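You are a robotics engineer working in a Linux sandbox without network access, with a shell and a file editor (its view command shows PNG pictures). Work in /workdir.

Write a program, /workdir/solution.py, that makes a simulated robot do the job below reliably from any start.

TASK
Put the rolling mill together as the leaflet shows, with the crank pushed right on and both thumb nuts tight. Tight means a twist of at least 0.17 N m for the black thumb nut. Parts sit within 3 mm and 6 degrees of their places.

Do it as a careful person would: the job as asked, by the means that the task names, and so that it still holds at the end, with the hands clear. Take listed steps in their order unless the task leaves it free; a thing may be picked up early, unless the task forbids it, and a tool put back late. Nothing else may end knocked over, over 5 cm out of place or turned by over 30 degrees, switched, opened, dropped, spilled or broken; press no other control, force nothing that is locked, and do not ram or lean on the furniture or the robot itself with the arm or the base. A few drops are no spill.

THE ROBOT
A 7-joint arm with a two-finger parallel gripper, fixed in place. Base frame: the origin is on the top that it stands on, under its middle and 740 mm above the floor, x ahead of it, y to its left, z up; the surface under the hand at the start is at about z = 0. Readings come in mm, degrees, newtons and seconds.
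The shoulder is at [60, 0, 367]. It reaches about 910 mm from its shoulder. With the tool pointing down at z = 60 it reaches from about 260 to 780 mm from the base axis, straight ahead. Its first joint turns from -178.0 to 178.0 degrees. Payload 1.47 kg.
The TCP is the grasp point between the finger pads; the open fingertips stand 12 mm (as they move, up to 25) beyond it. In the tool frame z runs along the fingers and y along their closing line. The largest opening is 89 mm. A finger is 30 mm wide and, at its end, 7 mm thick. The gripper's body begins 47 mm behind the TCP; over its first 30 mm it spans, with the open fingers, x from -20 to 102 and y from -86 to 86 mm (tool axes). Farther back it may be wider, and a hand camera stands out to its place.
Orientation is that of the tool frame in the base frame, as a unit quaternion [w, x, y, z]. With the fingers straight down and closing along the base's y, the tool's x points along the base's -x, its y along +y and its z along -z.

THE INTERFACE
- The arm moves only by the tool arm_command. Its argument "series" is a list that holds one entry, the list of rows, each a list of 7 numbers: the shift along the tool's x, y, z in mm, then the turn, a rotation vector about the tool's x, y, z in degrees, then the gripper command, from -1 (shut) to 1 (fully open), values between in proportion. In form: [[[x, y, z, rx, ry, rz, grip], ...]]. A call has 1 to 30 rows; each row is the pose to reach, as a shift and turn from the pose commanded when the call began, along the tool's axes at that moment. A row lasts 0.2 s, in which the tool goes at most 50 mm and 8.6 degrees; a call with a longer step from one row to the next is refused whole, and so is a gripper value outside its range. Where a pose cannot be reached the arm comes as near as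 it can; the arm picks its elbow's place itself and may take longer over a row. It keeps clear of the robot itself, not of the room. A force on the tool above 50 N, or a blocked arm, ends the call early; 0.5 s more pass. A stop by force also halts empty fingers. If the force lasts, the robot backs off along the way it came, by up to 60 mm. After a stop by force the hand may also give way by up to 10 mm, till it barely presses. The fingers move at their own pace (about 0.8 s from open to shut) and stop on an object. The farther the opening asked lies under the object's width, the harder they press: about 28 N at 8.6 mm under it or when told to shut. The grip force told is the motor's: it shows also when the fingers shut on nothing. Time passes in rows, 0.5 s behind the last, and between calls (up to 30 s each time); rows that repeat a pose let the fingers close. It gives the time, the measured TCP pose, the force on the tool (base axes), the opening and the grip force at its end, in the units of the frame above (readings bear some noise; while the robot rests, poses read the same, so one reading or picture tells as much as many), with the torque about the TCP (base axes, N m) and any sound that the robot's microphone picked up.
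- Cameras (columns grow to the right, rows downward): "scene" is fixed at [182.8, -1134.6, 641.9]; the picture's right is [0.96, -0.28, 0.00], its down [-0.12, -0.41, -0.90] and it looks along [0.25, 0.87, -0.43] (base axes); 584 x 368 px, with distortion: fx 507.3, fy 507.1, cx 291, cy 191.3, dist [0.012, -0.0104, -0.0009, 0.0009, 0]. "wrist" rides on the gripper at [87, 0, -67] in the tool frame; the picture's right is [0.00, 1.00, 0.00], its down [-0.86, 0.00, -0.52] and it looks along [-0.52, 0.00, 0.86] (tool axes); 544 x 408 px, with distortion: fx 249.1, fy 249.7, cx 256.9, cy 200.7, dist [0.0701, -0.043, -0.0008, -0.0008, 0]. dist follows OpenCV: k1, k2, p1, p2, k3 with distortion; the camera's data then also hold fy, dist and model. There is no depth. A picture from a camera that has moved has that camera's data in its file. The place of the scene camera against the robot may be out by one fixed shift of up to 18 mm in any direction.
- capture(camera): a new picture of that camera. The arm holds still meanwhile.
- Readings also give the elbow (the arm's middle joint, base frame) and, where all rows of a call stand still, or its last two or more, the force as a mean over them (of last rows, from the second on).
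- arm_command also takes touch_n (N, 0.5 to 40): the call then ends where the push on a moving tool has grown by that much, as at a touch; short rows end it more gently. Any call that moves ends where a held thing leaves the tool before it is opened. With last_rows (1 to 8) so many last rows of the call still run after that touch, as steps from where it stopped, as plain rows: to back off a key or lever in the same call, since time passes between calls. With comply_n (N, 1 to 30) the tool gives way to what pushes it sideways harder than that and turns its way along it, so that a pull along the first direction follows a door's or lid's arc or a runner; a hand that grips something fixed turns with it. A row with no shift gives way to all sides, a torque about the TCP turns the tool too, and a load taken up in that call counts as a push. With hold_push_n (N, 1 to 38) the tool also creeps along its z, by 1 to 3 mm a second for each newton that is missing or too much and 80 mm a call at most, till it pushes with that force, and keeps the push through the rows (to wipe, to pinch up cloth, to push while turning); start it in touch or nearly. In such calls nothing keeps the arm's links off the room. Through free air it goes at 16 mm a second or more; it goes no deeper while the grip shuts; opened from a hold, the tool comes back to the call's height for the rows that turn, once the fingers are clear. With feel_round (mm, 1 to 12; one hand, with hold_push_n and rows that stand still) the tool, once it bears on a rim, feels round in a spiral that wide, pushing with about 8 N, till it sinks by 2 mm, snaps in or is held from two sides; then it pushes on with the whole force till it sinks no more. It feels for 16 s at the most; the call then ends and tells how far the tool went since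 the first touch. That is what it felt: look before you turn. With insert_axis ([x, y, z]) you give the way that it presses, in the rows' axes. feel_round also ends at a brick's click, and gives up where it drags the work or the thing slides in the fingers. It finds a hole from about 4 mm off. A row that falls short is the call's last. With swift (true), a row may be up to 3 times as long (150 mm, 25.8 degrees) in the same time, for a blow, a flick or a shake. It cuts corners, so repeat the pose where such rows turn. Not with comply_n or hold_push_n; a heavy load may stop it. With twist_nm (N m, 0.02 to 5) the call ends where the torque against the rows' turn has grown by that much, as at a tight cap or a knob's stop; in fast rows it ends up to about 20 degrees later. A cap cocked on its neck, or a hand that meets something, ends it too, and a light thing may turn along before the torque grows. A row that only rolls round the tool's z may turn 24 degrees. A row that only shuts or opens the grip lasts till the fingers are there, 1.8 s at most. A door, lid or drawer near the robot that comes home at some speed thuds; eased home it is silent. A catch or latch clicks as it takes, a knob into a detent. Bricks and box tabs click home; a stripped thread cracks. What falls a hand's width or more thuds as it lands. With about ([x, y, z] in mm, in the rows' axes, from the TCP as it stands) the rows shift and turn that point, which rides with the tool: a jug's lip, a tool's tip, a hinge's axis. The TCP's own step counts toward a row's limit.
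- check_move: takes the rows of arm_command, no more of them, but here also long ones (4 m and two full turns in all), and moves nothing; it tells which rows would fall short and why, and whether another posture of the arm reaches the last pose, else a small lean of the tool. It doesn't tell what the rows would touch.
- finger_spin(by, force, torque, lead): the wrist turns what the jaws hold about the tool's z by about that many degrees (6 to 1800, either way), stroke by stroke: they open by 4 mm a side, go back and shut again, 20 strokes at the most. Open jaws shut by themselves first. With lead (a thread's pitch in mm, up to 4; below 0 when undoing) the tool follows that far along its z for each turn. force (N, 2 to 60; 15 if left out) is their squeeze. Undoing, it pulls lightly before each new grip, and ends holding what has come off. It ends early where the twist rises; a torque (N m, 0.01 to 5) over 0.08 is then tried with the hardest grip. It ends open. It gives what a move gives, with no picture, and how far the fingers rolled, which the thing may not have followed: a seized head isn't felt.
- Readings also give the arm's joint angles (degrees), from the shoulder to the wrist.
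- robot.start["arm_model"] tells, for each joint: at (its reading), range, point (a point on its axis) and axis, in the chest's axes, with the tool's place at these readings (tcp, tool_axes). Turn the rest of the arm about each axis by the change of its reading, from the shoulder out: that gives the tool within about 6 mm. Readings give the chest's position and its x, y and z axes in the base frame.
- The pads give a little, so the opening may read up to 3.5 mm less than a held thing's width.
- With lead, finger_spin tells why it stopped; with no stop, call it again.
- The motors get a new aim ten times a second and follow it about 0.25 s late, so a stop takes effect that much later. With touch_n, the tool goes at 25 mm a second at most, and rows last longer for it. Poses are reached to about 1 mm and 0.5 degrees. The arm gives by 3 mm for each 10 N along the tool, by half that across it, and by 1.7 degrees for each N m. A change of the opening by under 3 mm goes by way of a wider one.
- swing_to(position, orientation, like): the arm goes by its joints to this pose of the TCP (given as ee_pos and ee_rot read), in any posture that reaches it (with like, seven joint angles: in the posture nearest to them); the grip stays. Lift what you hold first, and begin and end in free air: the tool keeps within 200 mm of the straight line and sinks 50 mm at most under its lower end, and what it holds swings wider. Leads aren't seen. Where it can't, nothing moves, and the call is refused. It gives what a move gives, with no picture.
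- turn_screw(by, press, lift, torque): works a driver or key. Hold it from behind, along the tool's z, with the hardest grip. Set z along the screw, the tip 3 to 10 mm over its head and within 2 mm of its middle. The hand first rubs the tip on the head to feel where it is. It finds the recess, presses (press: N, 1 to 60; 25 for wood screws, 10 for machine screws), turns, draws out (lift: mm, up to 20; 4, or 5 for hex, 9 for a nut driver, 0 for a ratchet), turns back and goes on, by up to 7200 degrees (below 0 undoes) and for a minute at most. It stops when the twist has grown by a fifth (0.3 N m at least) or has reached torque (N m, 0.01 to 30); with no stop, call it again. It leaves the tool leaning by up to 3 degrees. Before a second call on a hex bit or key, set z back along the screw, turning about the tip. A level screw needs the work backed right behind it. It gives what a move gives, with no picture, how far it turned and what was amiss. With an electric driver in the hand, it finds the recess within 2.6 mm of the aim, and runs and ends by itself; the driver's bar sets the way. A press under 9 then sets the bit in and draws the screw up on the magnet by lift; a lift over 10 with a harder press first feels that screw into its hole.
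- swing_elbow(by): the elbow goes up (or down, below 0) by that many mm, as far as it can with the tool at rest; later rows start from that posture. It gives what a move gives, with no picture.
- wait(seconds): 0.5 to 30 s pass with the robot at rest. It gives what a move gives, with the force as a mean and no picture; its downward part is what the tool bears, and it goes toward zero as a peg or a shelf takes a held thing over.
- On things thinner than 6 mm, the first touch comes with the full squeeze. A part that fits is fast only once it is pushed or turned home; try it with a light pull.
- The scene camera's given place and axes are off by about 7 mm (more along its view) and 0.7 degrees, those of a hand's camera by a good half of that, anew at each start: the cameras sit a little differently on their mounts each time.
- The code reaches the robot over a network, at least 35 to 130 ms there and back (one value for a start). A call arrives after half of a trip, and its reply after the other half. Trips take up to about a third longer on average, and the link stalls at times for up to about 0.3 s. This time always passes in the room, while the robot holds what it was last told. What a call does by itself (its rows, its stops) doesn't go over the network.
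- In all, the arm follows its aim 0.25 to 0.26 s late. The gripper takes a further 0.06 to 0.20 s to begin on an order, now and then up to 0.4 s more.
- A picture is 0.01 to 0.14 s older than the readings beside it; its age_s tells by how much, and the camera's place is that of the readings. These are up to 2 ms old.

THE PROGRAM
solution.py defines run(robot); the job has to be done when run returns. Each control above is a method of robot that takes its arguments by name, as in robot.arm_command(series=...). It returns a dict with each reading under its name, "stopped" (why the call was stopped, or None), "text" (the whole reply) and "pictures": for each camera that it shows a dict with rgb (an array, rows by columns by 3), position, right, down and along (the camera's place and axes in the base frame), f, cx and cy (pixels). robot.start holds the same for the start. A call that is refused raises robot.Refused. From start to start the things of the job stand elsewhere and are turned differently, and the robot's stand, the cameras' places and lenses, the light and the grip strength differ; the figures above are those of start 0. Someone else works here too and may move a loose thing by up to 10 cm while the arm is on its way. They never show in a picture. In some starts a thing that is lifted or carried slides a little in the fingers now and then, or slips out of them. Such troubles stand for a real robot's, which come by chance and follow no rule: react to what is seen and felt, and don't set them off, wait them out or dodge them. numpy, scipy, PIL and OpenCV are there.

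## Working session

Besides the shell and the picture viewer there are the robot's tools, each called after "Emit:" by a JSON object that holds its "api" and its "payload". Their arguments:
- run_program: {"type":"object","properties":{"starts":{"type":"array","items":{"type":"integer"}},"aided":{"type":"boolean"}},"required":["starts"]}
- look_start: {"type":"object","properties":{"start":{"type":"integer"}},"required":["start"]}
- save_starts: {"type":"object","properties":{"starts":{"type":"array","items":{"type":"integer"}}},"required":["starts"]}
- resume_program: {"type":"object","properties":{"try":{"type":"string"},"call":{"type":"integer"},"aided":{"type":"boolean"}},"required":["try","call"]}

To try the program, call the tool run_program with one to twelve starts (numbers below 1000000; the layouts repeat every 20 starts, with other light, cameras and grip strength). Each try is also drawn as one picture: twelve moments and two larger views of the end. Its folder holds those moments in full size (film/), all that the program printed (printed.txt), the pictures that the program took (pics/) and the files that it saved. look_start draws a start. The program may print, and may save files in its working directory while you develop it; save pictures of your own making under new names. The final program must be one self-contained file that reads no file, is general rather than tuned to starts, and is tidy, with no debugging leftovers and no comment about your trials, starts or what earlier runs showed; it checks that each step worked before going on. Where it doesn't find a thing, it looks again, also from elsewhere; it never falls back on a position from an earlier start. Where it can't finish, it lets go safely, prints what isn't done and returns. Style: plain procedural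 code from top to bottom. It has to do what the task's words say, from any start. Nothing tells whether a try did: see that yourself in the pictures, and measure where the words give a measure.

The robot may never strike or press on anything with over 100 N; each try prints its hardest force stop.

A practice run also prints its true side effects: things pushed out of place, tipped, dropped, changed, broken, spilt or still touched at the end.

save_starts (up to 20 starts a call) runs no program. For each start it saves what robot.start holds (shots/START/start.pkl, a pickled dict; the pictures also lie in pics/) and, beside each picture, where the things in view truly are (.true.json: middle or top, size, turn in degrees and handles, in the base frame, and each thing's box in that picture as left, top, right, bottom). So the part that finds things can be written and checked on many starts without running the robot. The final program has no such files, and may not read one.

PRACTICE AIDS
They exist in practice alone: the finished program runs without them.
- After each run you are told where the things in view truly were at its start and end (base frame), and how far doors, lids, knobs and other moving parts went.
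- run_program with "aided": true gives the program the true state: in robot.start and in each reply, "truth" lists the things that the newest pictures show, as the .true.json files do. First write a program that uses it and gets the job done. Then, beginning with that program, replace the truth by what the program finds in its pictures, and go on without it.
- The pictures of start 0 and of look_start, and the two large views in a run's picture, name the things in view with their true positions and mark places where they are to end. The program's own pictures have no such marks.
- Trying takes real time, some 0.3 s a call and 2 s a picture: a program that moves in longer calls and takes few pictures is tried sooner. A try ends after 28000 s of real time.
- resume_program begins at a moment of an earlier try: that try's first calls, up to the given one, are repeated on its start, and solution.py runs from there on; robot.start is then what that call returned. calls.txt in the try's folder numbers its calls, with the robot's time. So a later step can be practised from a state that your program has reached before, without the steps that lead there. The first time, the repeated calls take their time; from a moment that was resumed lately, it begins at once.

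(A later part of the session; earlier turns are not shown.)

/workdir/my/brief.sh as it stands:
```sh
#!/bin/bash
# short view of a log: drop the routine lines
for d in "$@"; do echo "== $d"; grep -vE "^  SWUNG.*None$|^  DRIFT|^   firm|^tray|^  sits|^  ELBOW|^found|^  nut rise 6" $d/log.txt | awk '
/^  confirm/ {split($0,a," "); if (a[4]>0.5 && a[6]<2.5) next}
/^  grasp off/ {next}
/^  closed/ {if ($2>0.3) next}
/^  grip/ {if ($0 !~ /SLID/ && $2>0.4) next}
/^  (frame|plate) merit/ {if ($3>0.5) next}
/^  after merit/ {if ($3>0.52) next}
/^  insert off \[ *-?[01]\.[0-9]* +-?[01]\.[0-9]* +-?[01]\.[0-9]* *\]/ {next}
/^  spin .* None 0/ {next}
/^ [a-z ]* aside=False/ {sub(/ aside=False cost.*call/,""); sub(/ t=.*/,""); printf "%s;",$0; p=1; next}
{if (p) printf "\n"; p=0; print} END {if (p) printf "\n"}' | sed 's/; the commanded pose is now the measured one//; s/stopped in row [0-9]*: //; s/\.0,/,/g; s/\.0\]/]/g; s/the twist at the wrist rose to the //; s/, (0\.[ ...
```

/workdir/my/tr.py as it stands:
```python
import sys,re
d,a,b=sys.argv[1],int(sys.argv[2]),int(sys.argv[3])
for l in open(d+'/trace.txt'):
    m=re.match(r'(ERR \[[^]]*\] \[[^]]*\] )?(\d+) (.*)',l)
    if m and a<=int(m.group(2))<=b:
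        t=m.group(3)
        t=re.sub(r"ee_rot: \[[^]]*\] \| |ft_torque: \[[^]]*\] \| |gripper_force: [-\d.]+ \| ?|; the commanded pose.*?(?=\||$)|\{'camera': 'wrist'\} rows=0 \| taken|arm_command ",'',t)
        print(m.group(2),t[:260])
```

```bash
cd /workdir; my/brief.sh runs/029_start74 | cut -c1-200 | uniq | grep -v -i "tap\|spin" | tail -120
```

```text
  grip 0.29 drop 0  
  insert off [-1.7 -0.5 22.8] True force [-0.  -2.3  1.7] gap 29.2
  feel: it sank and bears again, or is held from two sides [ 1.6 -1.7 -4.2] [ 0.2 -0.2  5.9] 0
 pressure block 183; pressure block 201; guard 218;
 plate 236;
!! plate: it slipped in the fingers or out of them
  look 6 plate [245. 593.  25.] [('', 0.78, [248, 584, 27], 0), ('hand', 0.62, [140, 646, 26], 1)]
  look 3 plate [248. 584.  27.] [('', 0.75, [248, 584, 28], 0), ('hand', 0.62, [140, 646, 26], 1)]
   stale [('handle', [140, 646, 26])]
 plate 261; nut 278;
  nut rise 5.7 merit 0.81 tight False
  nut rise -0.2 merit 0.75 tight True
 nut 307;
  nut rise 2.8 merit 0.72 tight False
  nut rise 0.1 merit 0.71 tight True
 gear 347; gear 365;
LATE [6.1 0.3] [64. 55.  1. 72. -2. 44.  7.] [65. 56. -0. 70. -1. 44.  6.]
LATE [4.  0.2] [82. 52.  2. 72. -2. 56.  1.] [83. 52. -0. 72. -0. 55.  0.]
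  look 3 handle [140. 646.  26.] [('', 0.67, [140, 645, 26], 0)]
 handle 390;
  look 3 crank [681. 316.  41.] []
  look 6 crank [681. 316.  25.] []
  leads crank [(0.44, [249, 399, 28], 0), (0.19, [437, -9, 12], 0)]
  look 3 crank [249. 399.  28.] []
  look 3 crank [133. 519.  50.] []
  look 3 crank [  37. -129.   50.] []
  look 3 crank [437.  -9.  12.] []
  leads crank [(0.44, [228, 415, 34], 95)]
  look 3 crank [228. 415.  34.] [('', 0.45, [228, 414, 33], 79), ('', 0.32, [170, 449, 21], 90)]
!! crank: no way to grasp it
  look 3 crank [228. 414.  33.] [('', 0.42, [222, 411, 34], 113)]
!! crank: no way to grasp it
  look 3 crank [222. 411.  34.] [('', 0.29, [215, 441, 15], 91)]
  leads crank [(0.51, [226, 742, 24], 104), (0.19, [189, -1, 12], 0), (0.19, [201, 699, 12], 0)]
  look 3 crank [226. 742.  24.] [('', 0.57, [216, 734, 37], 1)]
 crank aside=True cost 2.1 lean 20 call 526 t=1186
LATE [6.  0.1] [ 24.   8.   6. 148. -55.  22.  49.] [ 32.   6.  -2. 149. -52.  22.  47.]
  TURNED 0.69 3
!! crank: it has turned in the fingers
  put down short -0.5 True force [-1.6  0.8  0.5] tilt 0
  look 3 crank [416. 181.  36.] [('', 0.69, [418, 183, 36], 1), ('', 0.47, [394, 170, 38], 5)]
 crank aside=True cost 0.3 lean 1 call 552 t=1233
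  put down short 0.1 True force [-0.4 -0.4  1.2] tilt 1
  look 3 crank [416. 182.  37.] [('', 0.73, [416, 182, 36], 1), ('', 0.49, [393, 170, 37], 2)]
 crank aside=True cost 0.2 lean 1 call 571 t=1266
  put down short 0.1 True force [-0.5  0.3 -0.4] tilt 1
  look 3 crank [418. 181.  37.] [('', 0.7, [417, 181, 36], 1), ('', 0.49, [395, 169, 37], 3)]
 crank aside=True cost 0.2 lean 1 call 590 t=1303
  put down short -0.1 True force [-0.1  0.5 -0.3] tilt 1
  look 3 crank [416. 181.  37.] [('', 0.66, [416, 181, 36], 1), ('', 0.45, [393, 169, 37], 4)]
 crank aside=True cost 0.3 lean 1 call 609 t=1339
  put down short -0.2 True force [0.5 0.9 0.2] tilt 1
  look 3 crank [416. 180.  37.] [('', 0.72, [416, 181, 36], 1), ('', 0.49, [393, 169, 37], 2)]
 crank aside=True cost 0.2 lean 1 call 628 t=1374
  put down short 0.1 True force [ 0.7 -0.2  0.1] tilt 1
  look 3 crank [417. 181.  37.] [('', 0.7, [417, 181, 36], 1), ('', 0.48, [394, 170, 37], 3)]
 crank aside=True cost 0.3 lean 1 call 647 t=1411
  put down short -0.3 True force [ 0.5 -0.3  0.1] tilt 1
  look 3 crank [416. 181.  37.] [('', 0.73, [416, 181, 36], 1), ('', 0.49, [394, 169, 37], 3)]
 crank aside=True cost 0.3 lean 1 call 666 t=1447
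  put down short -0.3 True force [-0.3  0.9  0.5] tilt 1
  look 3 crank [418. 183.  37.] [('', 0.7, [418, 184, 36], 1), ('', 0.49, [395, 172, 37], 3)]
 crank aside=True cost 0.2 lean 1 call 685 t=1480
  put down short 0.1 True force [-0.3  0.6 -0.3] tilt 1
  look 3 crank [417. 182.  37.] [('', 0.71, [416, 183, 37], 1), ('', 0.49, [393, 172, 37], 3)]
 crank aside=True cost 0.2 lean 1 call 704 t=1516
  put down short -0.1 True force [ 0.1  0.2 -0.4] tilt 1
  look 3 crank [417. 182.  37.] [('', 0.73, [417, 183, 36], 1), ('', 0.5, [394, 171, 37], 3)]
 crank aside=True cost 0.2 lean 1 call 723 t=1549
  put down short -0.1 True force [-0.2 -0.5 -0.4] tilt 1
  look 3 crank [417. 181.  37.] [('', 0.65, [417, 181, 37], 1), ('', 0.47, [394, 170, 37], 3)]
 crank aside=True cost 0.2 lean 1 call 742 t=1584
  put down short -0.0 True force [-0.7 -0.9  0.2] tilt 1
  look 3 crank [416. 181.  37.] [('', 0.7, [416, 182, 36], 1), ('', 0.5, [393, 170, 37], 3)]
 crank aside=True cost 0.2 lean 1 call 761 t=1617
  put down short -0.3 True force [ 0.5 -0.9  1. ] tilt 1
  look 3 crank [416. 181.  37.] [('', 0.7, [416, 182, 37], 1), ('', 0.48, [393, 171, 37], 3)]
 crank aside=True cost 0.2 lean 1 call 780 t=1652
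  put down short -0.3 True force [-0.1  1.   0.2] tilt 1
  look 3 crank [417. 182.  37.] [('', 0.68, [417, 182, 37], 1), ('', 0.48, [394, 170, 37], 3)]
 crank aside=True cost 0.2 lean 1 call 799 t=1688
  put down short 0.1 True force [ 0.9  0.8 -0.8] tilt 1
  look 3 crank [416. 181.  37.] [('', 0.69, [416, 181, 36], 1), ('', 0.49, [393, 170, 37], 3)]
 crank aside=True cost 0.2 lean 1 call 818 t=1722
  put down short -0.2 True force [-0.7  0.9  1.1] tilt 1
  look 3 crank [417. 181.  37.] [('', 0.7, [418, 181, 37], 0), ('', 0.5, [395, 170, 37], 3)]
 crank aside=True cost 0.2 lean 0 call 837 t=1754
  put down short -0.1 True force [ 0.  -0.9  0.2] tilt 0
  look 3 crank [416. 181.  37.] [('', 0.69, [417, 181, 36], 1), ('', 0.45, [393, 170, 38], 5)]
 crank aside=True cost 0.2 lean 1 call 856 t=1788
  put down short -0.1 True force [ 0.6  0.2 -0.5] tilt 1
  look 3 crank [416. 182.  37.] [('', 0.72, [416, 182, 36], 0), ('', 0.5, [393, 171, 37], 3)]
 crank aside=True cost 0.1 lean 0 call 875 t=1824
!! crank: it slipped in the fingers or out of them
  look 6 crank [409. 177.  25.] [('', 0.64, [416, 190, 36], 0), ('', 0.46, [392, 179, 37], 4)]
  look 3 crank [416. 190.  36.] [('', 0.63, [416, 189, 36], 1), ('', 0.41, [396, 173, 38], 20)]
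 crank aside=True cost 0.2 lean 1 call 899 t=1873
  put down short -0.2 True force [-0.2 -0.3 -0.2] tilt 1
  look 3 crank [417. 183.  37.] [('', 0.67, [417, 182, 37], 1), ('', 0.48, [394, 170, 37], 3)]
 crank aside=True cost 0.2 lean 1 call 918 t=1906
  put down short -0.1 True force [0.3 0.1 0.1] tilt 1
  look 3 crank [416. 183.  37.] [('', 0.72, [417, 183, 36], 1), ('', 0.5, [394, 172, 37], 3)]
 crank aside=True cost 0.3 lean 1 call 937 t=1938
  put down short -0.0 True force [ 0.  -0.3  0.3] tilt 1
  look 3 crank [417. 181.  37.] [('', 0.71, [417, 182, 36], 1), ('', 0.48, [394, 170, 37], 3)]
 crank aside=True cost 0.2 lean 1 call 956 t=1970
  put down short 0.1 True force [-0.6  0.2  0.6] tilt 1
  look 3 crank [417. 181.  37.] [('', 0.72, [417, 181, 36], 1), ('', 0.49, [394, 170, 37], 3)]
 crank aside=True cost 0.2 lean 1 call 975 t=2003
  put down short -0.1 True force [-0.3  0.7 -0.5] tilt 1
  look 3 crank [418. 182.  37.] [('', 0.73, [418, 182, 36], 1), ('', 0.49, [395, 171, 37], 3)]
 crank aside=True cost 0.2 lean 1 call 994 t=2038
  put down short -0.1 True force [-0.5 -0.2  0. ] tilt 1
  look 3 crank [417. 181.  37.] [('', 0.71, [417, 182, 36], 1), ('', 0.49, [394, 170, 37], 3)]
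 crank aside=True cost 0.3 lean 1 call 1013 t=2072
  put down short -0.1 True force [ 0.4  0.7 -0.3] tilt 1
  look 3 crank [416. 180.  37.] [('', 0.73, [417, 180, 36], 1), ('', 0.5, [394, 169, 37], 3)]
 crank aside=True cost 0.2 lean 1 call 1032 t=2107
  put down short -0.2 True force [-0.2  0.1  0.1] tilt 1
!! Not done: crank (the crank couldn't be fitted)
```

```bash
cd /workdir && my/brief.sh runs/029_start43 | cut -c1-200 | uniq | tail -70
```

```text
== runs/029_start43
LATE [5.6 0.2] [  4.  12.  -0. 119.   0.  49.  27.] [  4.  12.   0. 119.   0.  49.  27.]
frame [522.1  62.8] 52.4 merit 0.69 easel 0.64 mount [-0.1  3.1 -6.1] [0.13 0.23 0.48] white [1.01 1.   1.  ]
 bearing 35;
  grip 0.57 drop 4 [0.36 0.34 0.44 0.56 0.57 0.43 0.37 0.33 0.32 0.34 0.28] SLID
  after merit 0.52 True
 bearing 54; long roller 72; bearing 90;
  look 3 bearing [ 401. -373.   14.] [('', 0.66, [399, -373, 16], 1), ('pres', 0.65, [300, -395, 6], 4), ('pres', 0.22, [361, -357, 18], 95)]
   stale [('pressure block', [301, -396, 4])]
 bearing 114;
  look 3 grooved roller [ 325. -156.   28.] [('', 0.63, [324, -156, 28], 176), ('pres', 0.45, [350, -147, 25], 106)]
   stale [('pressure block', [298, -194, 19])]
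 grooved roller 137;
  confirm flat=True merit 0.43 moved 1.1 [1.1 0.9] tilt 176
  after merit 0.52 True
  look 3 pressure block [ 300. -395.    6.] [('', 0.73, [300, -395, 6], 2), ('', 0.32, [307, -386, 22], 91)]
 pressure block 160;
  grip 0.60 drop 1 [0.54 0.6  0.5  0.43 0.38 0.37 0.35 0.29 0.25 0.28 0.27] SLID
  leads pressure block [(0.65, [478, -265, 12], 14), (0.42, [483, 7, 120], 15)]
  look 3 pressure block [ 478. -265.   12.] [('', 0.62, [478, -264, 14], 25)]
 pressure block 198;
!! pressure block: it slipped in the fingers or out of them
  look 6 pressure block [ 475. -273.   25.] []
  leads pressure block [(0.49, [825, 312, 12], 8)]
  look 3 pressure block [825. 312.  12.] [('gear', 0.65, [756, 170, 21], 1), ('', 0.26, [873, 258, 15], 1)]
  look 6 pressure block [825. 312.  25.] [('gear', 0.69, [757, 170, 20], 1), ('gear', 0.48, [702, 99, 12], 8), ('', 0.37, [888, 202, 23], 69)]
   stale [('crank', [697, 424, 23]), ('gear', [756, 170, 21])]
  look 3 pressure block [888. 202.  23.] []
  look 3 pressure block [135. 154. 106.] []
LATE [5.3 0.2] [ 32.  18.   1. 119.  -1.  43. -55.] [ 33.  18.  -0. 119.   0.  43. -56.]
  look 3 pressure block [484. 239.  50.] []
  look 3 pressure block [432. 179.  50.] [('', 0.44, [468, 213, 30], 111)]
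  look 3 pressure block [468. 213.  30.] []
  leads pressure block [(0.33, [696, 291, 12], 0)]
LATE [4.6 0.2] [  31.   51.   -4.   86.  -10.   30. -138.] [  29.   50.   -2.   87.  -14.   30. -135.]
  look 3 pressure block [696. 291.  12.] []
  look 3 pressure block [ 364. -345.   12.] []
  look 3 pressure block [660.  63.  28.] [('gear', 0.64, [755, 169, 22], 1), ('', 0.28, [672, 143, 30], 92)]
   stale [('gear', [757, 170, 20])]
LATE [4.6 0.1] [-52.   3.   0. 162.   0.  30.   0.] [-52.   2.   0. 162.   0.  31.  -0.]
  look 3 pressure block [ 188. -165.   12.] []
  leads pressure block [(0.31, [432, 179, 50], 0)]
  look 3 pressure block [432. 179.  50.] [('', 0.37, [464, 217, 34], 22), ('', 0.33, [431, 172, 27], 98)]
  look 3 pressure block [464. 217.  34.] []
  look 3 pressure block [142. 153. 110.] [('', 0.32, [120, 58, 111], 28)]
LATE [4.  0.1] [-12.  12.  16. 152.  58.   4.  96.] [ -2.  12.   6. 151.  64.   7.  91.]
  look 3 pressure block [468.  -0.  23.] [('', 0.24, [488, 4, 120], 132)]
LATE [5.  0.1] [ 26.  68.   7.  50.  10.  56. 109.] [ 28.  68.   2.  49.  15.  57. 106.]
  look 3 pressure block [680. 419.  28.] [('cran', 0.62, [696, 425, 22], 80), ('', 0.33, [689, 443, 14], 84), ('cran', 0.29, [707, 429, 12], 81)]
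   stale [('crank', [697, 424, 23])]
!! Not done: pressure block, guard, plate, nut, nut, gear, gear, handle, crank (the pressure block couldn't be fitted)
```

```bash
cd /workdir && python3 my/tr.py runs/029_start43 158 225 | cut -c1-220; cat src/h_work.py
```

```text
158 capture 
159 swing_to {'position': [304.4188499056068, -397.8018569550966, 88.3550506975749], 'orientation': [np.float64(1.2869452553874149e-16), np.float64(0.9687103801432931), np.float64(-0.2481938746275511), np.float64(5.93757
160 capture 
161 {} rows=1 | clock: 267.5 | ee_pos: [304.5, -398.3, 88.7] | ft_force: [0.6, 0.5, 0.1] | mean force: [0.24, 0.2, -0.05] | finger_gap: 41.9 | joint angles: [-57.5, 25.2, -0.9, 128.8, 1.0, 26.1, -30.5] | elbow: [154.6, -
162 swing_to {'position': [298.14525251288177, -397.6176386358587, 105.6066964735585], 'orientation': [np.float64(-0.0002085661741683361), np.float64(0.9718035885240861), np.float64(0.23488706250227528), np.float64(-0.02
163 capture 
164 {} rows=3 | clock: 270.5 | ee_pos: [294.7, -398.5, 52.9] | ft_force: [0.6, -0.2, 0.2] | finger_gap: 41.9 | joint angles: [-60.9, 30.5, 1.3, 128.9, -2.3, 20.8, -85.0] | elbow: [155.1, -169.1, 590.7] | joints allow a t
165 {'touch_n': 6} rows=15 | clock: 274.0 | ee_pos: [295.9, -399.4, 29.2] | ft_force: [0.6, 1.0, 0.0] | finger_gap: 41.9 | joint angles: [-60.7, 34.6, 1.0, 127.6, -2.5, 17.8, -84.7] | elbow: [163.2, -181.6, 580.2] | join
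166 {} rows=1 | clock: 275.4 | ee_pos: [295.9, -399.4, 29.2] | ft_force: [-0.1, -0.6, 0.2] | mean force: [-0.03, -0.03, 0.14] | finger_gap: 23.8 | joint angles: [-60.7, 34.6, 1.0, 127.6, -2.5, 17.8, -84.7] | elbow: [163.
167 capture 
168 {} rows=3 | clock: 276.6 | ee_pos: [293.0, -399.3, 89.9] | ft_force: [0.1, 0.9, -0.8] | finger_gap: 23.8 | joint angles: [-62.2, 24.3, 2.2, 130.2, -1.7, 25.4, -85.8] | elbow: [137.8, -148.5, 610.9] | joints allow a t
169 {} rows=4 | clock: 278.1 | ee_pos: [291.6, -400.4, 250.6] | ft_force: [0.2, -0.5, 0.3] | finger_gap: 23.8 | joint angles: [-62.1, 4.0, 2.1, 125.6, 0.1, 50.4, -87.3] | elbow: [94.6, -63.0, 656.7] | joints allow a turn
170 swing_to {'position': [493.6990815956684, 34.0246283421967, 249.9430557139516], 'orientation': [np.float64(-5.566522454244101e-06), np.float64(0.9464709300118181), np.float64(-0.32278906184827516), np.float64(1.27549
171 {} rows=2 | clock: 282.3 | ee_pos: [495.5, 34.7, 191.2] | ft_force: [0.7, 0.9, -0.5] | finger_gap: 23.8 | joint angles: [-23.1, 6.9, 27.7, 134.2, -5.3, 39.9, 46.2] | elbow: [146.9, -8.2, 651.4] | joints allow a turn 
172 capture 
173 {} rows=2 | clock: 283.9 | ee_pos: [493.5, 33.9, 160.5] | ft_force: [0.5, -0.3, -0.7] | finger_gap: 23.8 | joint angles: [-22.2, 11.1, 26.4, 135.6, -8.9, 34.9, 48.9] | elbow: [164.9, -17.1, 644.6] | joints allow a tu
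174 {'touch_n': 8} rows=14 | clock: 286.7 | ee_pos: [492.9, 33.5, 140.9] | ft_force: [-0.5, 2.5, 0.5] | finger_gap: 23.8 | joint angles: [-21.4, 14.1, 25.0, 136.1, -11.2, 31.7, 50.2] | elbow: [177.2, -20.2, 640.0] | join
175 {} rows=1 | clock: 287.9 | ee_pos: [492.7, 32.4, 141.1] | ft_force: [-0.1, -0.3, -0.6] | mean force: [-0.01, 1.01, 0.38] | finger_gap: 42.7 | joint angles: [-21.4, 14.0, 25.0, 136.1, -11.2, 31.7, 50.1] | elbow: [177.
176 {} rows=5 | clock: 289.4 | ee_pos: [492.6, 33.8, 216.6] | ft_force: [-0.6, 0.6, 0.0] | finger_gap: 42.7 | joint angles: [-22.8, 2.8, 27.3, 133.8, -1.8, 43.7, 43.5] | elbow: [126.2, -3.2, 655.6] | joints allow a turn 
177 capture 
178 swing_to {'position': [175.1908050288, -352.5987802374085, 321.94894228379934], 'orientation': [np.float64(-9.57884834439237e-18), np.float64(-0.15643446504023098), np.float64(0.9876883405951378), np.float64(6.047846
179 capture 
180 swing_to {'position': [313.1394452714152, -271.25015638780275, 321.9100249729681], 'orientation': [np.float64(-2.2441727709574462e-17), np.float64(-0.3665012267242974), np.float64(0.9304175679820245), np.float64(5.69
181 capture 
182 swing_to {'position': [403.8279936236095, -139.27567466229326, 321.86980765560753], 'orientation': [np.float64(-3.424068996706826e-17), np.float64(-0.5591929034707469), np.float64(0.8290375725550416), np.float64(5.07
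183 capture 
184 swing_to {'position': [430.23414261701095, 18.67471733763297, 321.8300585233394], 'orientation': [np.float64(4.441637008218614e-17), np.float64(0.7253743710122877), np.float64(-0.6883545756937539), np.float64(-4.2149
185 capture 
186 swing_to {'position': [387.4813743764484, 172.96839584504002, 321.83957914033147], 'orientation': [np.float64(5.2486359556930935e-17), np.float64(0.8571673007021123), np.float64(-0.5150380749100542), np.float64(-3.15
187 capture 
188 swing_to {'position': [283.4160500175835, 294.770350417256, 321.82758925892654], 'orientation': [np.float64(5.806807644519952e-17), np.float64(0.9483236552061993), np.float64(-0.3173046564050921), np.float64(-1.94293
189 capture 
190 swing_to {'position': [137.68404737766687, 361.2288222229259, 321.81641472857024], 'orientation': [np.float64(6.089690279223573e-17), np.float64(0.9945218953682733), np.float64(-0.10452846326765342), np.float64(-6.40
191 capture 
192 {} rows=1 | clock: 308.9 | ee_pos: [137.1, 361.5, 321.6] | ft_force: [-0.7, -0.5, -0.5] | mean force: [-0.05, -0.08, -0.01] | finger_gap: 88.6 | joint angles: [79.1, -18.7, -1.0, 136.7, -0.5, 62.2, 90.4] | elbow: [55
193 swing_to {'position': [463.1240847069096, 168.27802249823475, 294.8739371847306], 'orientation': [np.float64(0.0017588724334403891), np.float64(0.9813138623169398), np.float64(-0.19240579306889866), np.float64(0.0001
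194 swing_to {'position': [482.04790243774465, -267.5952145615668, 249.85096050227148], 'orientation': [np.float64(1.060679998336138e-06), np.float64(0.9604037363288723), np.float64(-0.27861202994673373), np.float64(3.65
195 {} rows=4 | clock: 314.0 | ee_pos: [483.9, -266.3, 94.5] | ft_force: [0.5, 0.3, 0.0] | finger_gap: 88.6 | joint angles: [-30.5, 28.6, -1.6, 121.4, 1.5, 30.1, -1.0] | elbow: [222.5, -96.7, 598.8] | joints allow a turn
196 capture 
197 swing_to {'position': [480.8223299168304, -261.78564344913326, 94.61299524951475], 'orientation': [np.float64(7.533565310064312e-17), np.float64(0.8761164504758326), np.float64(0.4820995386905364), np.float64(9.29852
198 capture 
199 {} rows=1 | clock: 320.6 | ee_pos: [481.2, -261.8, 94.7] | ft_force: [-0.5, -1.0, 0.1] | mean force: [0.04, -0.07, 0.01] | finger_gap: 29.5 | joint angles: [-32.5, 27.9, 0.7, 122.7, -0.7, 29.3, -88.8] | elbow: [215.0
200 swing_to {'position': [499.3703804515079, -299.32589439039276, 105.54450109182608], 'orientation': [np.float64(-0.1823476931530742), np.float64(0.9698077763373045), np.float64(0.10928490620312575), np.float64(-0.1194
201 capture 
202 {} rows=3 | clock: 323.4 | ee_pos: [485.3, -282.8, 57.6] | ft_force: [-0.7, -0.8, 0.5] | finger_gap: 29.5 | joint angles: [-35.7, 49.4, -0.4, 89.1, 6.6, 65.9, -52.7] | elbow: [269.9, -150.5, 514.9] | joints allow a t
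203 {'touch_n': 6} rows=15 | clock: 327.0 | ee_pos: [478.7, -273.8, 34.2] | ft_force: [-1.1, 0.5, 1.0] | finger_gap: 29.5 | joint angles: [-35.1, 50.4, -0.3, 91.9, 6.4, 61.8, -52.7] | elbow: [273.8, -150.4, 511.8] | join
204 {} rows=1 | clock: 328.1 | ee_pos: [478.7, -273.8, 34.2] | ft_force: [0.2, 0.0, -0.1] | mean force: [0.12, -0.16, -0.08] | finger_gap: 24.5 | joint angles: [-35.1, 50.4, -0.3, 91.8, 6.4, 61.8, -52.7] | elbow: [273.8,
205 capture 
206 {} rows=4 | clock: 329.7 | ee_pos: [477.9, -273.8, 95.6] | ft_force: [0.0, 1.0, -0.4] | finger_gap: 24.5 | joint angles: [-35.2, 43.1, -0.4, 93.1, 6.3, 68.3, -52.0] | elbow: [253.1, -138.3, 546.2] | joints allow a tu
207 {} rows=4 | clock: 331.2 | ee_pos: [475.5, -273.9, 250.2] | ft_force: [0.3, -0.1, -0.2] | finger_gap: 0.2 | joint angles: [-31.0, 10.4, -2.5, 117.4, 0.8, 52.4, -46.7] | elbow: [148.5, -53.3, 645.0] | joints allow a t
208 {} rows=1 | clock: 331.9 | ee_pos: [476.1, -274.0, 250.3] | ft_force: [0.1, -0.3, 0.5] | mean force: [0.03, -0.01, -0.44] | finger_gap: 0.2 | joint angles: [-31.0, 10.5, -2.5, 117.2, 0.8, 52.6, -46.7] | elbow: [148.6
209 {} rows=1 | clock: 333.6 | ee_pos: [476.0, -273.9, 250.2] | ft_force: [-0.2, 0.8, 0.6] | mean force: [0.24, 0.08, 0.0] | finger_gap: 89.0 | joint angles: [-31.0, 10.5, -2.5, 117.2, 0.8, 52.5, -46.7] | elbow: [148.6, 
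210 swing_to {'position': [532.0822265334274, -245.53335929321108, 205.14739366488868], 'orientation': [np.float64(1.0141009080191467e-16), np.float64(0.97312624431406), np.float64(0.23027225761522432), np.float64(6.1185
211 capture 
212 swing_to {'position': [503.8447372580326, -330.5318740522921, 205.17863318748624], 'orientation': [np.float64(1.2267012556880286e-16), np.float64(0.8509312411839296), np.float64(-0.5252770914262082), np.float64(-3.62
213 capture 
214 swing_to {'position': [418.8720543505221, -302.3223432209573, 205.18081153284035], 'orientation': [np.float64(-5.913588713126288e-17), np.float64(-0.2302722576152245), np.float64(0.97312624431406), np.float64(1.04441
215 capture 
216 swing_to {'position': [436.0088267257352, -260.39409037999627, 205.49469958168086], 'orientation': [np.float64(-0.000853632234453173), np.float64(0.9871790162587862), np.float64(-0.15961403342141456), np.float64(0.00
217 swing_to {'position': [447.07028499657804, -217.36439775278896, 205.14796438505752], 'orientation': [np.float64(3.6229179074611726e-17), np.float64(0.5252770914262082), np.float64(0.8509312411839296), np.float64(1.22
218 capture 
219 swing_to {'position': [322.0527394689361, -319.87631401290025, 268.13327006815825], 'orientation': [np.float64(0.0009924585085048531), np.float64(0.9804950555641593), np.float64(-0.1965411057274704), np.float64(-0.00
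220 swing_to {'position': [175.11080159783916, -352.7284665751365, 321.7924494861847], 'orientation': [np.float64(-9.57884834439237e-18), np.float64(-0.15643446504023098), np.float64(0.9876883405951378), np.float64(6.047
221 capture 
222 swing_to {'position': [313.1339397465459, -271.4190415557893, 321.71142289237645], 'orientation': [np.float64(-2.2441727709574462e-17), np.float64(-0.3665012267242974), np.float64(0.9304175679820245), np.float64(5.69
223 capture 
224 swing_to {'position': [403.84164370610205, -139.4166961947346, 321.7102652436024], 'orientation': [np.float64(-3.424068996706826e-17), np.float64(-0.5591929034707469), np.float64(0.8290375725550416), np.float64(5.076
225 capture 


# ---------------------------------------------------------------- handling

LIFT = [Z * 20, Z * 60]
TOP_HEAVY = ("guard", "crank")


def besides(part):
    return [thing for thing in things if thing is not part]


def screens_for(part):
    held = [dict(kind=now["held"]["kind"], pose=now["tool"] @ now["held"]["grip"])] if now["held"] else []
    return [t for t in besides(part) if t["kind"] != "roller tray" or "roller" in part["kind"]] + held


def feel_toward(goal, outward, marks, force, beyond=5):
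    """Move along a line to just beyond the goal, slowly at the marked distances from it, till the tool
    meets something. How far short of the goal it ends."""
    places, place = [], (now["aim"] - goal)[:3, 3] @ outward
    while place > -beyond:
        ahead = [mark + 2.5 for mark in marks if mark - 3 < place] or [place]
        place = max(place - 45, min(place - 1.7, max(ahead)), -beyond)
        places.append(shift(*outward * place) @ goal)
    free = follow(places, touch_n=force)
    short = (now["tool"] - goal)[:3, 3] @ outward
    if not free:
        now["aim"] = shift(*outward * short) @ goal
    return short


def set_fingers(opening):
    follow([now["aim"]], opening)


def rested(kind, pose):
    """The pose put flat on what lies under it, if it nearly is; else None."""
    model = MODELS[kind]
    middle = carry(pose, model["middle"])
    for rest in model["rests"]:
        up = pose[:3, :3] @ rest[2, :3]
        if kind in ROUND:
            along, rise = pose[:3, :3] @ ROUND[kind], rest[2, :3] @ ROUND[kind]
            up = rise * along + np.sqrt(max(0, 1 - rise ** 2)) * unit(Z - along[2] * along)
        flat = shift(*middle) @ turn(unit(np.cross(up, Z)) * angle_between(up, Z)) @ shift(*-middle) @ pose
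        drops = floors_for(kind, middle) - carry(flat, model["corners"])[:, 2].min()
        flat = shift(z=min(drops, key=abs)) @ flat
        if np.abs(carry(flat, model["corners"]) - carry(pose, model["corners"]))[:, 2].max() < 2.4 and up[2] > 0:
            return flat


def adopt(kind, place, views, reach, closely, hints):
    """Take the likeliest part of a kind that the views show near a place into the known things, with any others plainly seen there."""
    near = [t for t in loose_things() if np.abs(centre_of(t) - place).max() < reach and best_views(views, centre_of(t), 1, besides(t))]
    stale = [t for t in near if not t["sure"] or agreement(t["kind"], t["pose"], views, besides(t)) < 0.25]
    for thing in stale:
        things[:] = besides(thing)
    found = find_parts(views, [other for other in WANTED if other == kind or lacking(other)], place, reach, closely, hints)
    log("  look", closely, kind, place.round(), [(t["kind"][:4] * (t["kind"] != kind), round(float(t["merit"]), 2), centre_of(t).round().tolist(), round(angle_between(t["pose"][:3, 2], Z))) for t in found[:3]])  #dev
    part = max((t for t in found if t["kind"] == kind and t["merit"] > 0.35), default=None,
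               key=lambda part: part["merit"] - np.linalg.norm((centre_of(part) - place)[:2]) / 700)
    things.extend(t for t in found if t is part or t["merit"] > 0.6 and np.linalg.norm((centre_of(t) - centre_of(known("frame")))[:2]) > 90)
    things.extend(dict(t, sure=False) for t in stale if lacking(t["kind"]) and not overlap(t, loose_things()))
    log("   stale", [(t["kind"], centre_of(t).round().tolist()) for t in stale]) if stale else 0  #dev
    return part


def examine(part):
    """Look from two sides at where a part was thought to be, and put what is found there in its stead."""
    kind, place = part["kind"], centre_of(part)
    part["looks"] = part.get("looks", 0) + 1
    if part["looks"] > 3:
        things[:] = besides(part)
    views = views_of(place, 2, 150 + 1.2 * MODELS[kind]["radius"], 70)
    things[:] = besides(part)
    note("examine", views[0]); note("examine2", views[1])  #dev
    new = adopt(kind, place, views, 120, 3, [part["pose"]])
    if new:
        new.update(handled=part.get("handled"), examined=True, sure=np.linalg.norm(centre_of(new) - place) < (45 if new["merit"] > 0.5 else 15))
    else:
        doubts.append(dict(part))
    return new


def hunt(kind, place, hints=()):
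    """Look from all sides round a place for a part that was dropped or moved there."""
    place = np.r_[place[:2], 25]
    views = views_of(place, 4, 290, 85)
    for view in views: note("hunt", view)  #dev
    part = adopt(kind, place, views, 240, 6, hints)
    if part:
        part["handled"] = True
    return part


def confirm(part, picture):
    """Sharpen a part's pose with a new picture from near by."""
    kind, screens = part["kind"], screens_for(part)
    flat = rested(kind, part["pose"])
    pose = refine(kind, part["pose"] if flat is None else flat, [picture], ON_TABLE, (5, 3, 2, 1.5, 1), screens)
    distance = differ(pose, part["pose"])[0]
    if flat is None:
        pose = refine(kind, pose, [picture] + part["views"], LOOSE, (2, 1.5, 1, 1), screens)
    merit = agreement(kind, pose, [picture], screens, 0.4)
    log(f"  confirm flat={flat is not None} merit {merit:.2f} moved {distance:.1f} {np.round(differ(pose, part['pose']), 1)} tilt {angle_between(pose[:3, 2], Z):.0f}")  #dev
    if merit < max(0.3, (0.42 if part.get("examined") else 0.47) - mistrust(part)) or distance > 5:
        if merit > 0.2:
            doubts.append(dict(part))
        raise Trouble("it doesn't lie as it seemed to")
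    part["pose"] = pose


def fit_in_hand(picture, pose, play):
    """How well, and in which pose, the held part fits a picture."""
    MODELS["fingers"] = make_model(finger_solids(now["gap"] + 1)[::2], spacing=9)
    kind, tool = now["held"]["kind"], now["tool"]
    views, screens = [dict(picture, free=np.ones_like(picture["free"]))], [dict(kind="fingers", pose=tool)]
    pose = refine(kind, pose, views, np.array(play), (4, 2.5, 1.5, 1, 1), screens, axes=tool[:3, :3], most=400)
    return agreement(kind, pose, views, screens, 0.3), pose


def measure_grip(picture):
    """Read from a picture how the part sits between the fingers, where it may have slid down or turned. True if that is clear."""
    part, pads = now["held"], now["tool"] @ shift(z=fingertip(now["gap"]) - 8)
    before = now["tool"] @ part["grip"]
    fits = [fit_in_hand(picture, shift(z=-drop) @ before, (0.15, 1, 0, 0, 0.2, 0)) for drop in range(11 if part["tries"] < np.inf else 25)]
    drop = np.argmax([merit - (0.04 + 0.006 * k) * (k > 0) for k, (merit, _) in enumerate(fits)])
    merit, pose = fits[drop]
    log(f"  grip {merit:.2f} drop {drop}", np.round([f[0] for f in fits], 2) if drop else "", "SLID" * int(drop > 0))  #dev
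    turns = [pads @ turn(Y * angle * a) @ inverse(pads) for angle in (4, 11, 20, 30, 42, 55, 70) for a in BOTH]
    better, turned = max((fit_in_hand(picture, change @ before, (3, 1, 3, 0, 8, 0)) for change in turns), key=lambda fit: fit[0])
    if better > merit + 0.12 and differ(turned, pose)[1] > 2.5:
        log(f"  TURNED {better:.2f} {differ(turned, pose)[1]:.0f}")  #dev
        part.update(grip=inverse(now["tool"]) @ turned, tries=np.inf)
        raise Trouble("it has turned in the fingers")
    part["grip"] = inverse(now["tool"]) @ pose
    return merit > min(0.4, 0.8 * part["merit"])


def reach_for(part, hold):
    """Bring the open fingers round a part, after a last look at it. The tool's pose for the grasp."""
    like = inverse(part["pose"]) @ hold["pose"]
    travel(hold["pose"] @ inverse(hold["grip"]) @ shift(z=-STAND_OFF), hold["back_posture"], hold["opening"])
    part["sure"], now["retreat"] = False, [now["aim"]]
    picture = snap()
    note("before", picture)  #dev
    confirm(part, picture)
    tool = part["pose"] @ like @ inverse(hold["grip"])
    straight(tool @ shift(z=-24), pace=22)
    if feel_toward(tool, -tool[:3, 2], [], 6, 0) > 3:
        balk(tool, "the fingers met something")
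    return tool


def pick(part, hold):
    """Grasp a part and lift it clear."""
    tool = reach_for(part, hold)
    set_fingers(0)
    log(f"  grasp off {(inverse(tool) @ now['tool'])[:3, 3].round(1)} gap {now['gap']} of {hold['width']} force {now['force']}")  #dev
    if now["gap"] < 4 or not hold["rough"] and not -4.5 < now["gap"] - hold["width"] < 2.5:
        set_fingers(hold["opening"])
        doubts.append(dict(part))
        balk(tool, "the grasp missed")
    picture = snap()
    miss = (inverse(now["tool"]) @ tool)[:3, 3]
    things[:] = besides(part)
    part.update(grip=shift(miss[0], 0, miss[2]) @ hold["grip"], gap=now["gap"], width=hold["width"], handled=True, views=[],
                tries=np.inf if hold["rough"] else 0)
    now.update(held=part, retreat=[shift(*step) @ tool for step in hold["way"]])
    note("closed", picture)  #dev
    merit, pose = fit_in_hand(picture, now["tool"] @ part["grip"], (1, 1.5, 0, 0, 0.3, 0))
    log(f"  closed {merit:.2f} {((carry(pose, MODELS[part['kind']]['middle']) - carry(now['tool'] @ part['grip'], MODELS[part['kind']]['middle'])) @ now['tool'][:3, :3]).round(1)} {differ(pose, now['tool'] @ part['grip'])[1]:.1f}")  #dev
    part.update(grip=inverse(now["tool"]) @ pose, merit=merit)
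    draw_back()


def draw_back():
    """Leave a tight place by the way that was noted on coming in."""
    through(now["retreat"], 20)
    now["retreat"] = []


def let_go(hold):
    """Open the fingers and draw them back."""
    part = now["held"]
    part["pose"] = now["tool"] @ part["grip"]
    things.append(part)
    now.update(held=None, retreat=[now["aim"] @ shift(z=-back) for back in (10, 22, 40, STAND_OFF)])
    set_fingers(hold["opening"])
    draw_back()


def present_grasp():
    return one_grasp(inverse(now["held"]["grip"]), now["held"]["width"])


def put_down(poses=()):
    """Set the held part down in one of the poses, or else wherever it can rest."""
    part = now["held"]
    rests = MODELS[part["kind"]]["rests"] + [now["tool"] @ part["grip"]]
    holds = poses and choose_grasp(set_downs(part, poses, present_grasp()))
    holds = holds or choose_grasp(set_downs(part, resting_poses(part, rests), present_grasp()))
    if not holds:
        raise Trouble("no place to put it down")
    travel(shift(*LIFT[-1]) @ holds[0]["pose"] @ inverse(part["grip"]), holds[0]["clear_posture"])
    picture = snap()
    note("aside", picture)  #dev
    if not measure_grip(picture):
        part["tries"] = np.inf
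    tool, now["retreat"] = holds[0]["pose"] @ inverse(part["grip"]), [now["aim"]]
    straight(shift(z=25) @ tool, pace=25)
    short = feel_toward(tool, Z, [10, 5, 0], 4, 8)
    log(f"  put down short {short:.1f} {bool(now['stopped'])} force {now['force']} tilt {angle_between(holds[0]['pose'][:3, 2], Z):.0f}")  #dev
    let_go(holds[0])
    flat = rested(part["kind"], part["pose"])
    part.update(sure=flat is not None and flat[2, 2] > 0.99 and part["tries"] == 0 and part["kind"] not in TOP_HEAVY, merit=1, examined=False)


def free_spots(part, count):
    """Level places on the table or a tray, in easy reach and far from all other things."""
    trays = [t for t in things if "tray" in t["kind"]]
    outline_points = np.vstack([carry(t["pose"], MODELS[t["kind"]]["corners"]) for t in trays + [known("frame")]])
    hull = ConvexHull(outline_points[:, :2]).equations
    spots = np.array([upright_tool(azimuth, radius, 4, 0)[:3, 3] for azimuth in range(-90, 91, 3) for radius in range(300, 601, 20)])
    on_tray = np.max([inside(t, spots) for t in trays], 0) > 0
    rim = np.min([np.abs((np.abs(carry(inverse(t["pose"]), spots)[:, :2]) - MODELS[t["kind"]]["half"][:2]).max(1)) for t in trays], 0)
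    rim = np.where(on_tray, rim, np.minimum(rim, -(spots[:, :2] @ hull[:, :2].T + hull[:, 2]).max(1)))
    clear = np.full(len(spots), 130.0)
    for thing in besides(part):
        skin = carry(thing["pose"], MODELS[thing["kind"]]["skin"])
        skin = skin[skin[:, 2] > 9]
        if len(skin):
            clear = np.minimum(clear, np.where(inside(thing, spots + 10 * Z) > 0, 0, KDTree(skin[:, :2]).query(spots[:, :2])[0]))
    merits = np.minimum(clear, rim - MODELS[part["kind"]]["half"][:2].max() + 95) - np.abs(np.linalg.norm((spots - now["shoulder"])[:, :2], axis=1) - 430) / 5
    merits[rim < 25] = -np.inf
    chosen = []
    for _ in range(count):
        best = merits.argmax()
        chosen.append(np.r_[spots[best, :2], 8 * on_tray[best]])
        merits[np.linalg.norm(spots - spots[best], axis=1) < 70] = -np.inf
    return chosen



def resting_poses(part, attitudes):
    """Poses of a part on free spots, in each of the attitudes and turned every way."""
    model = MODELS[part["kind"]]
    return [shift(*spot) @ turn(Z * yaw) @ shift(*-carry(rest, model["middle"])[:2], -carry(rest, model["corners"])[:, 2].min()) @ rest
            for spot in free_spots(part, 2) for rest in attitudes for yaw in range(0, 360, 30)]


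def set_downs(part, poses, choice=None):
    """The table of grasps for setting a part down in one of the poses; upright is liked best."""
    table = holds_at(part["kind"], poses, LIFT, besides(part), choice, fall=0 if part["kind"] in TOP_HEAVY else 12)
    for name in ("costs", "guesses"):
        table[name] += [angle_between(pose[:3, 2], Z) / 3 for pose in poses]
    return table
```

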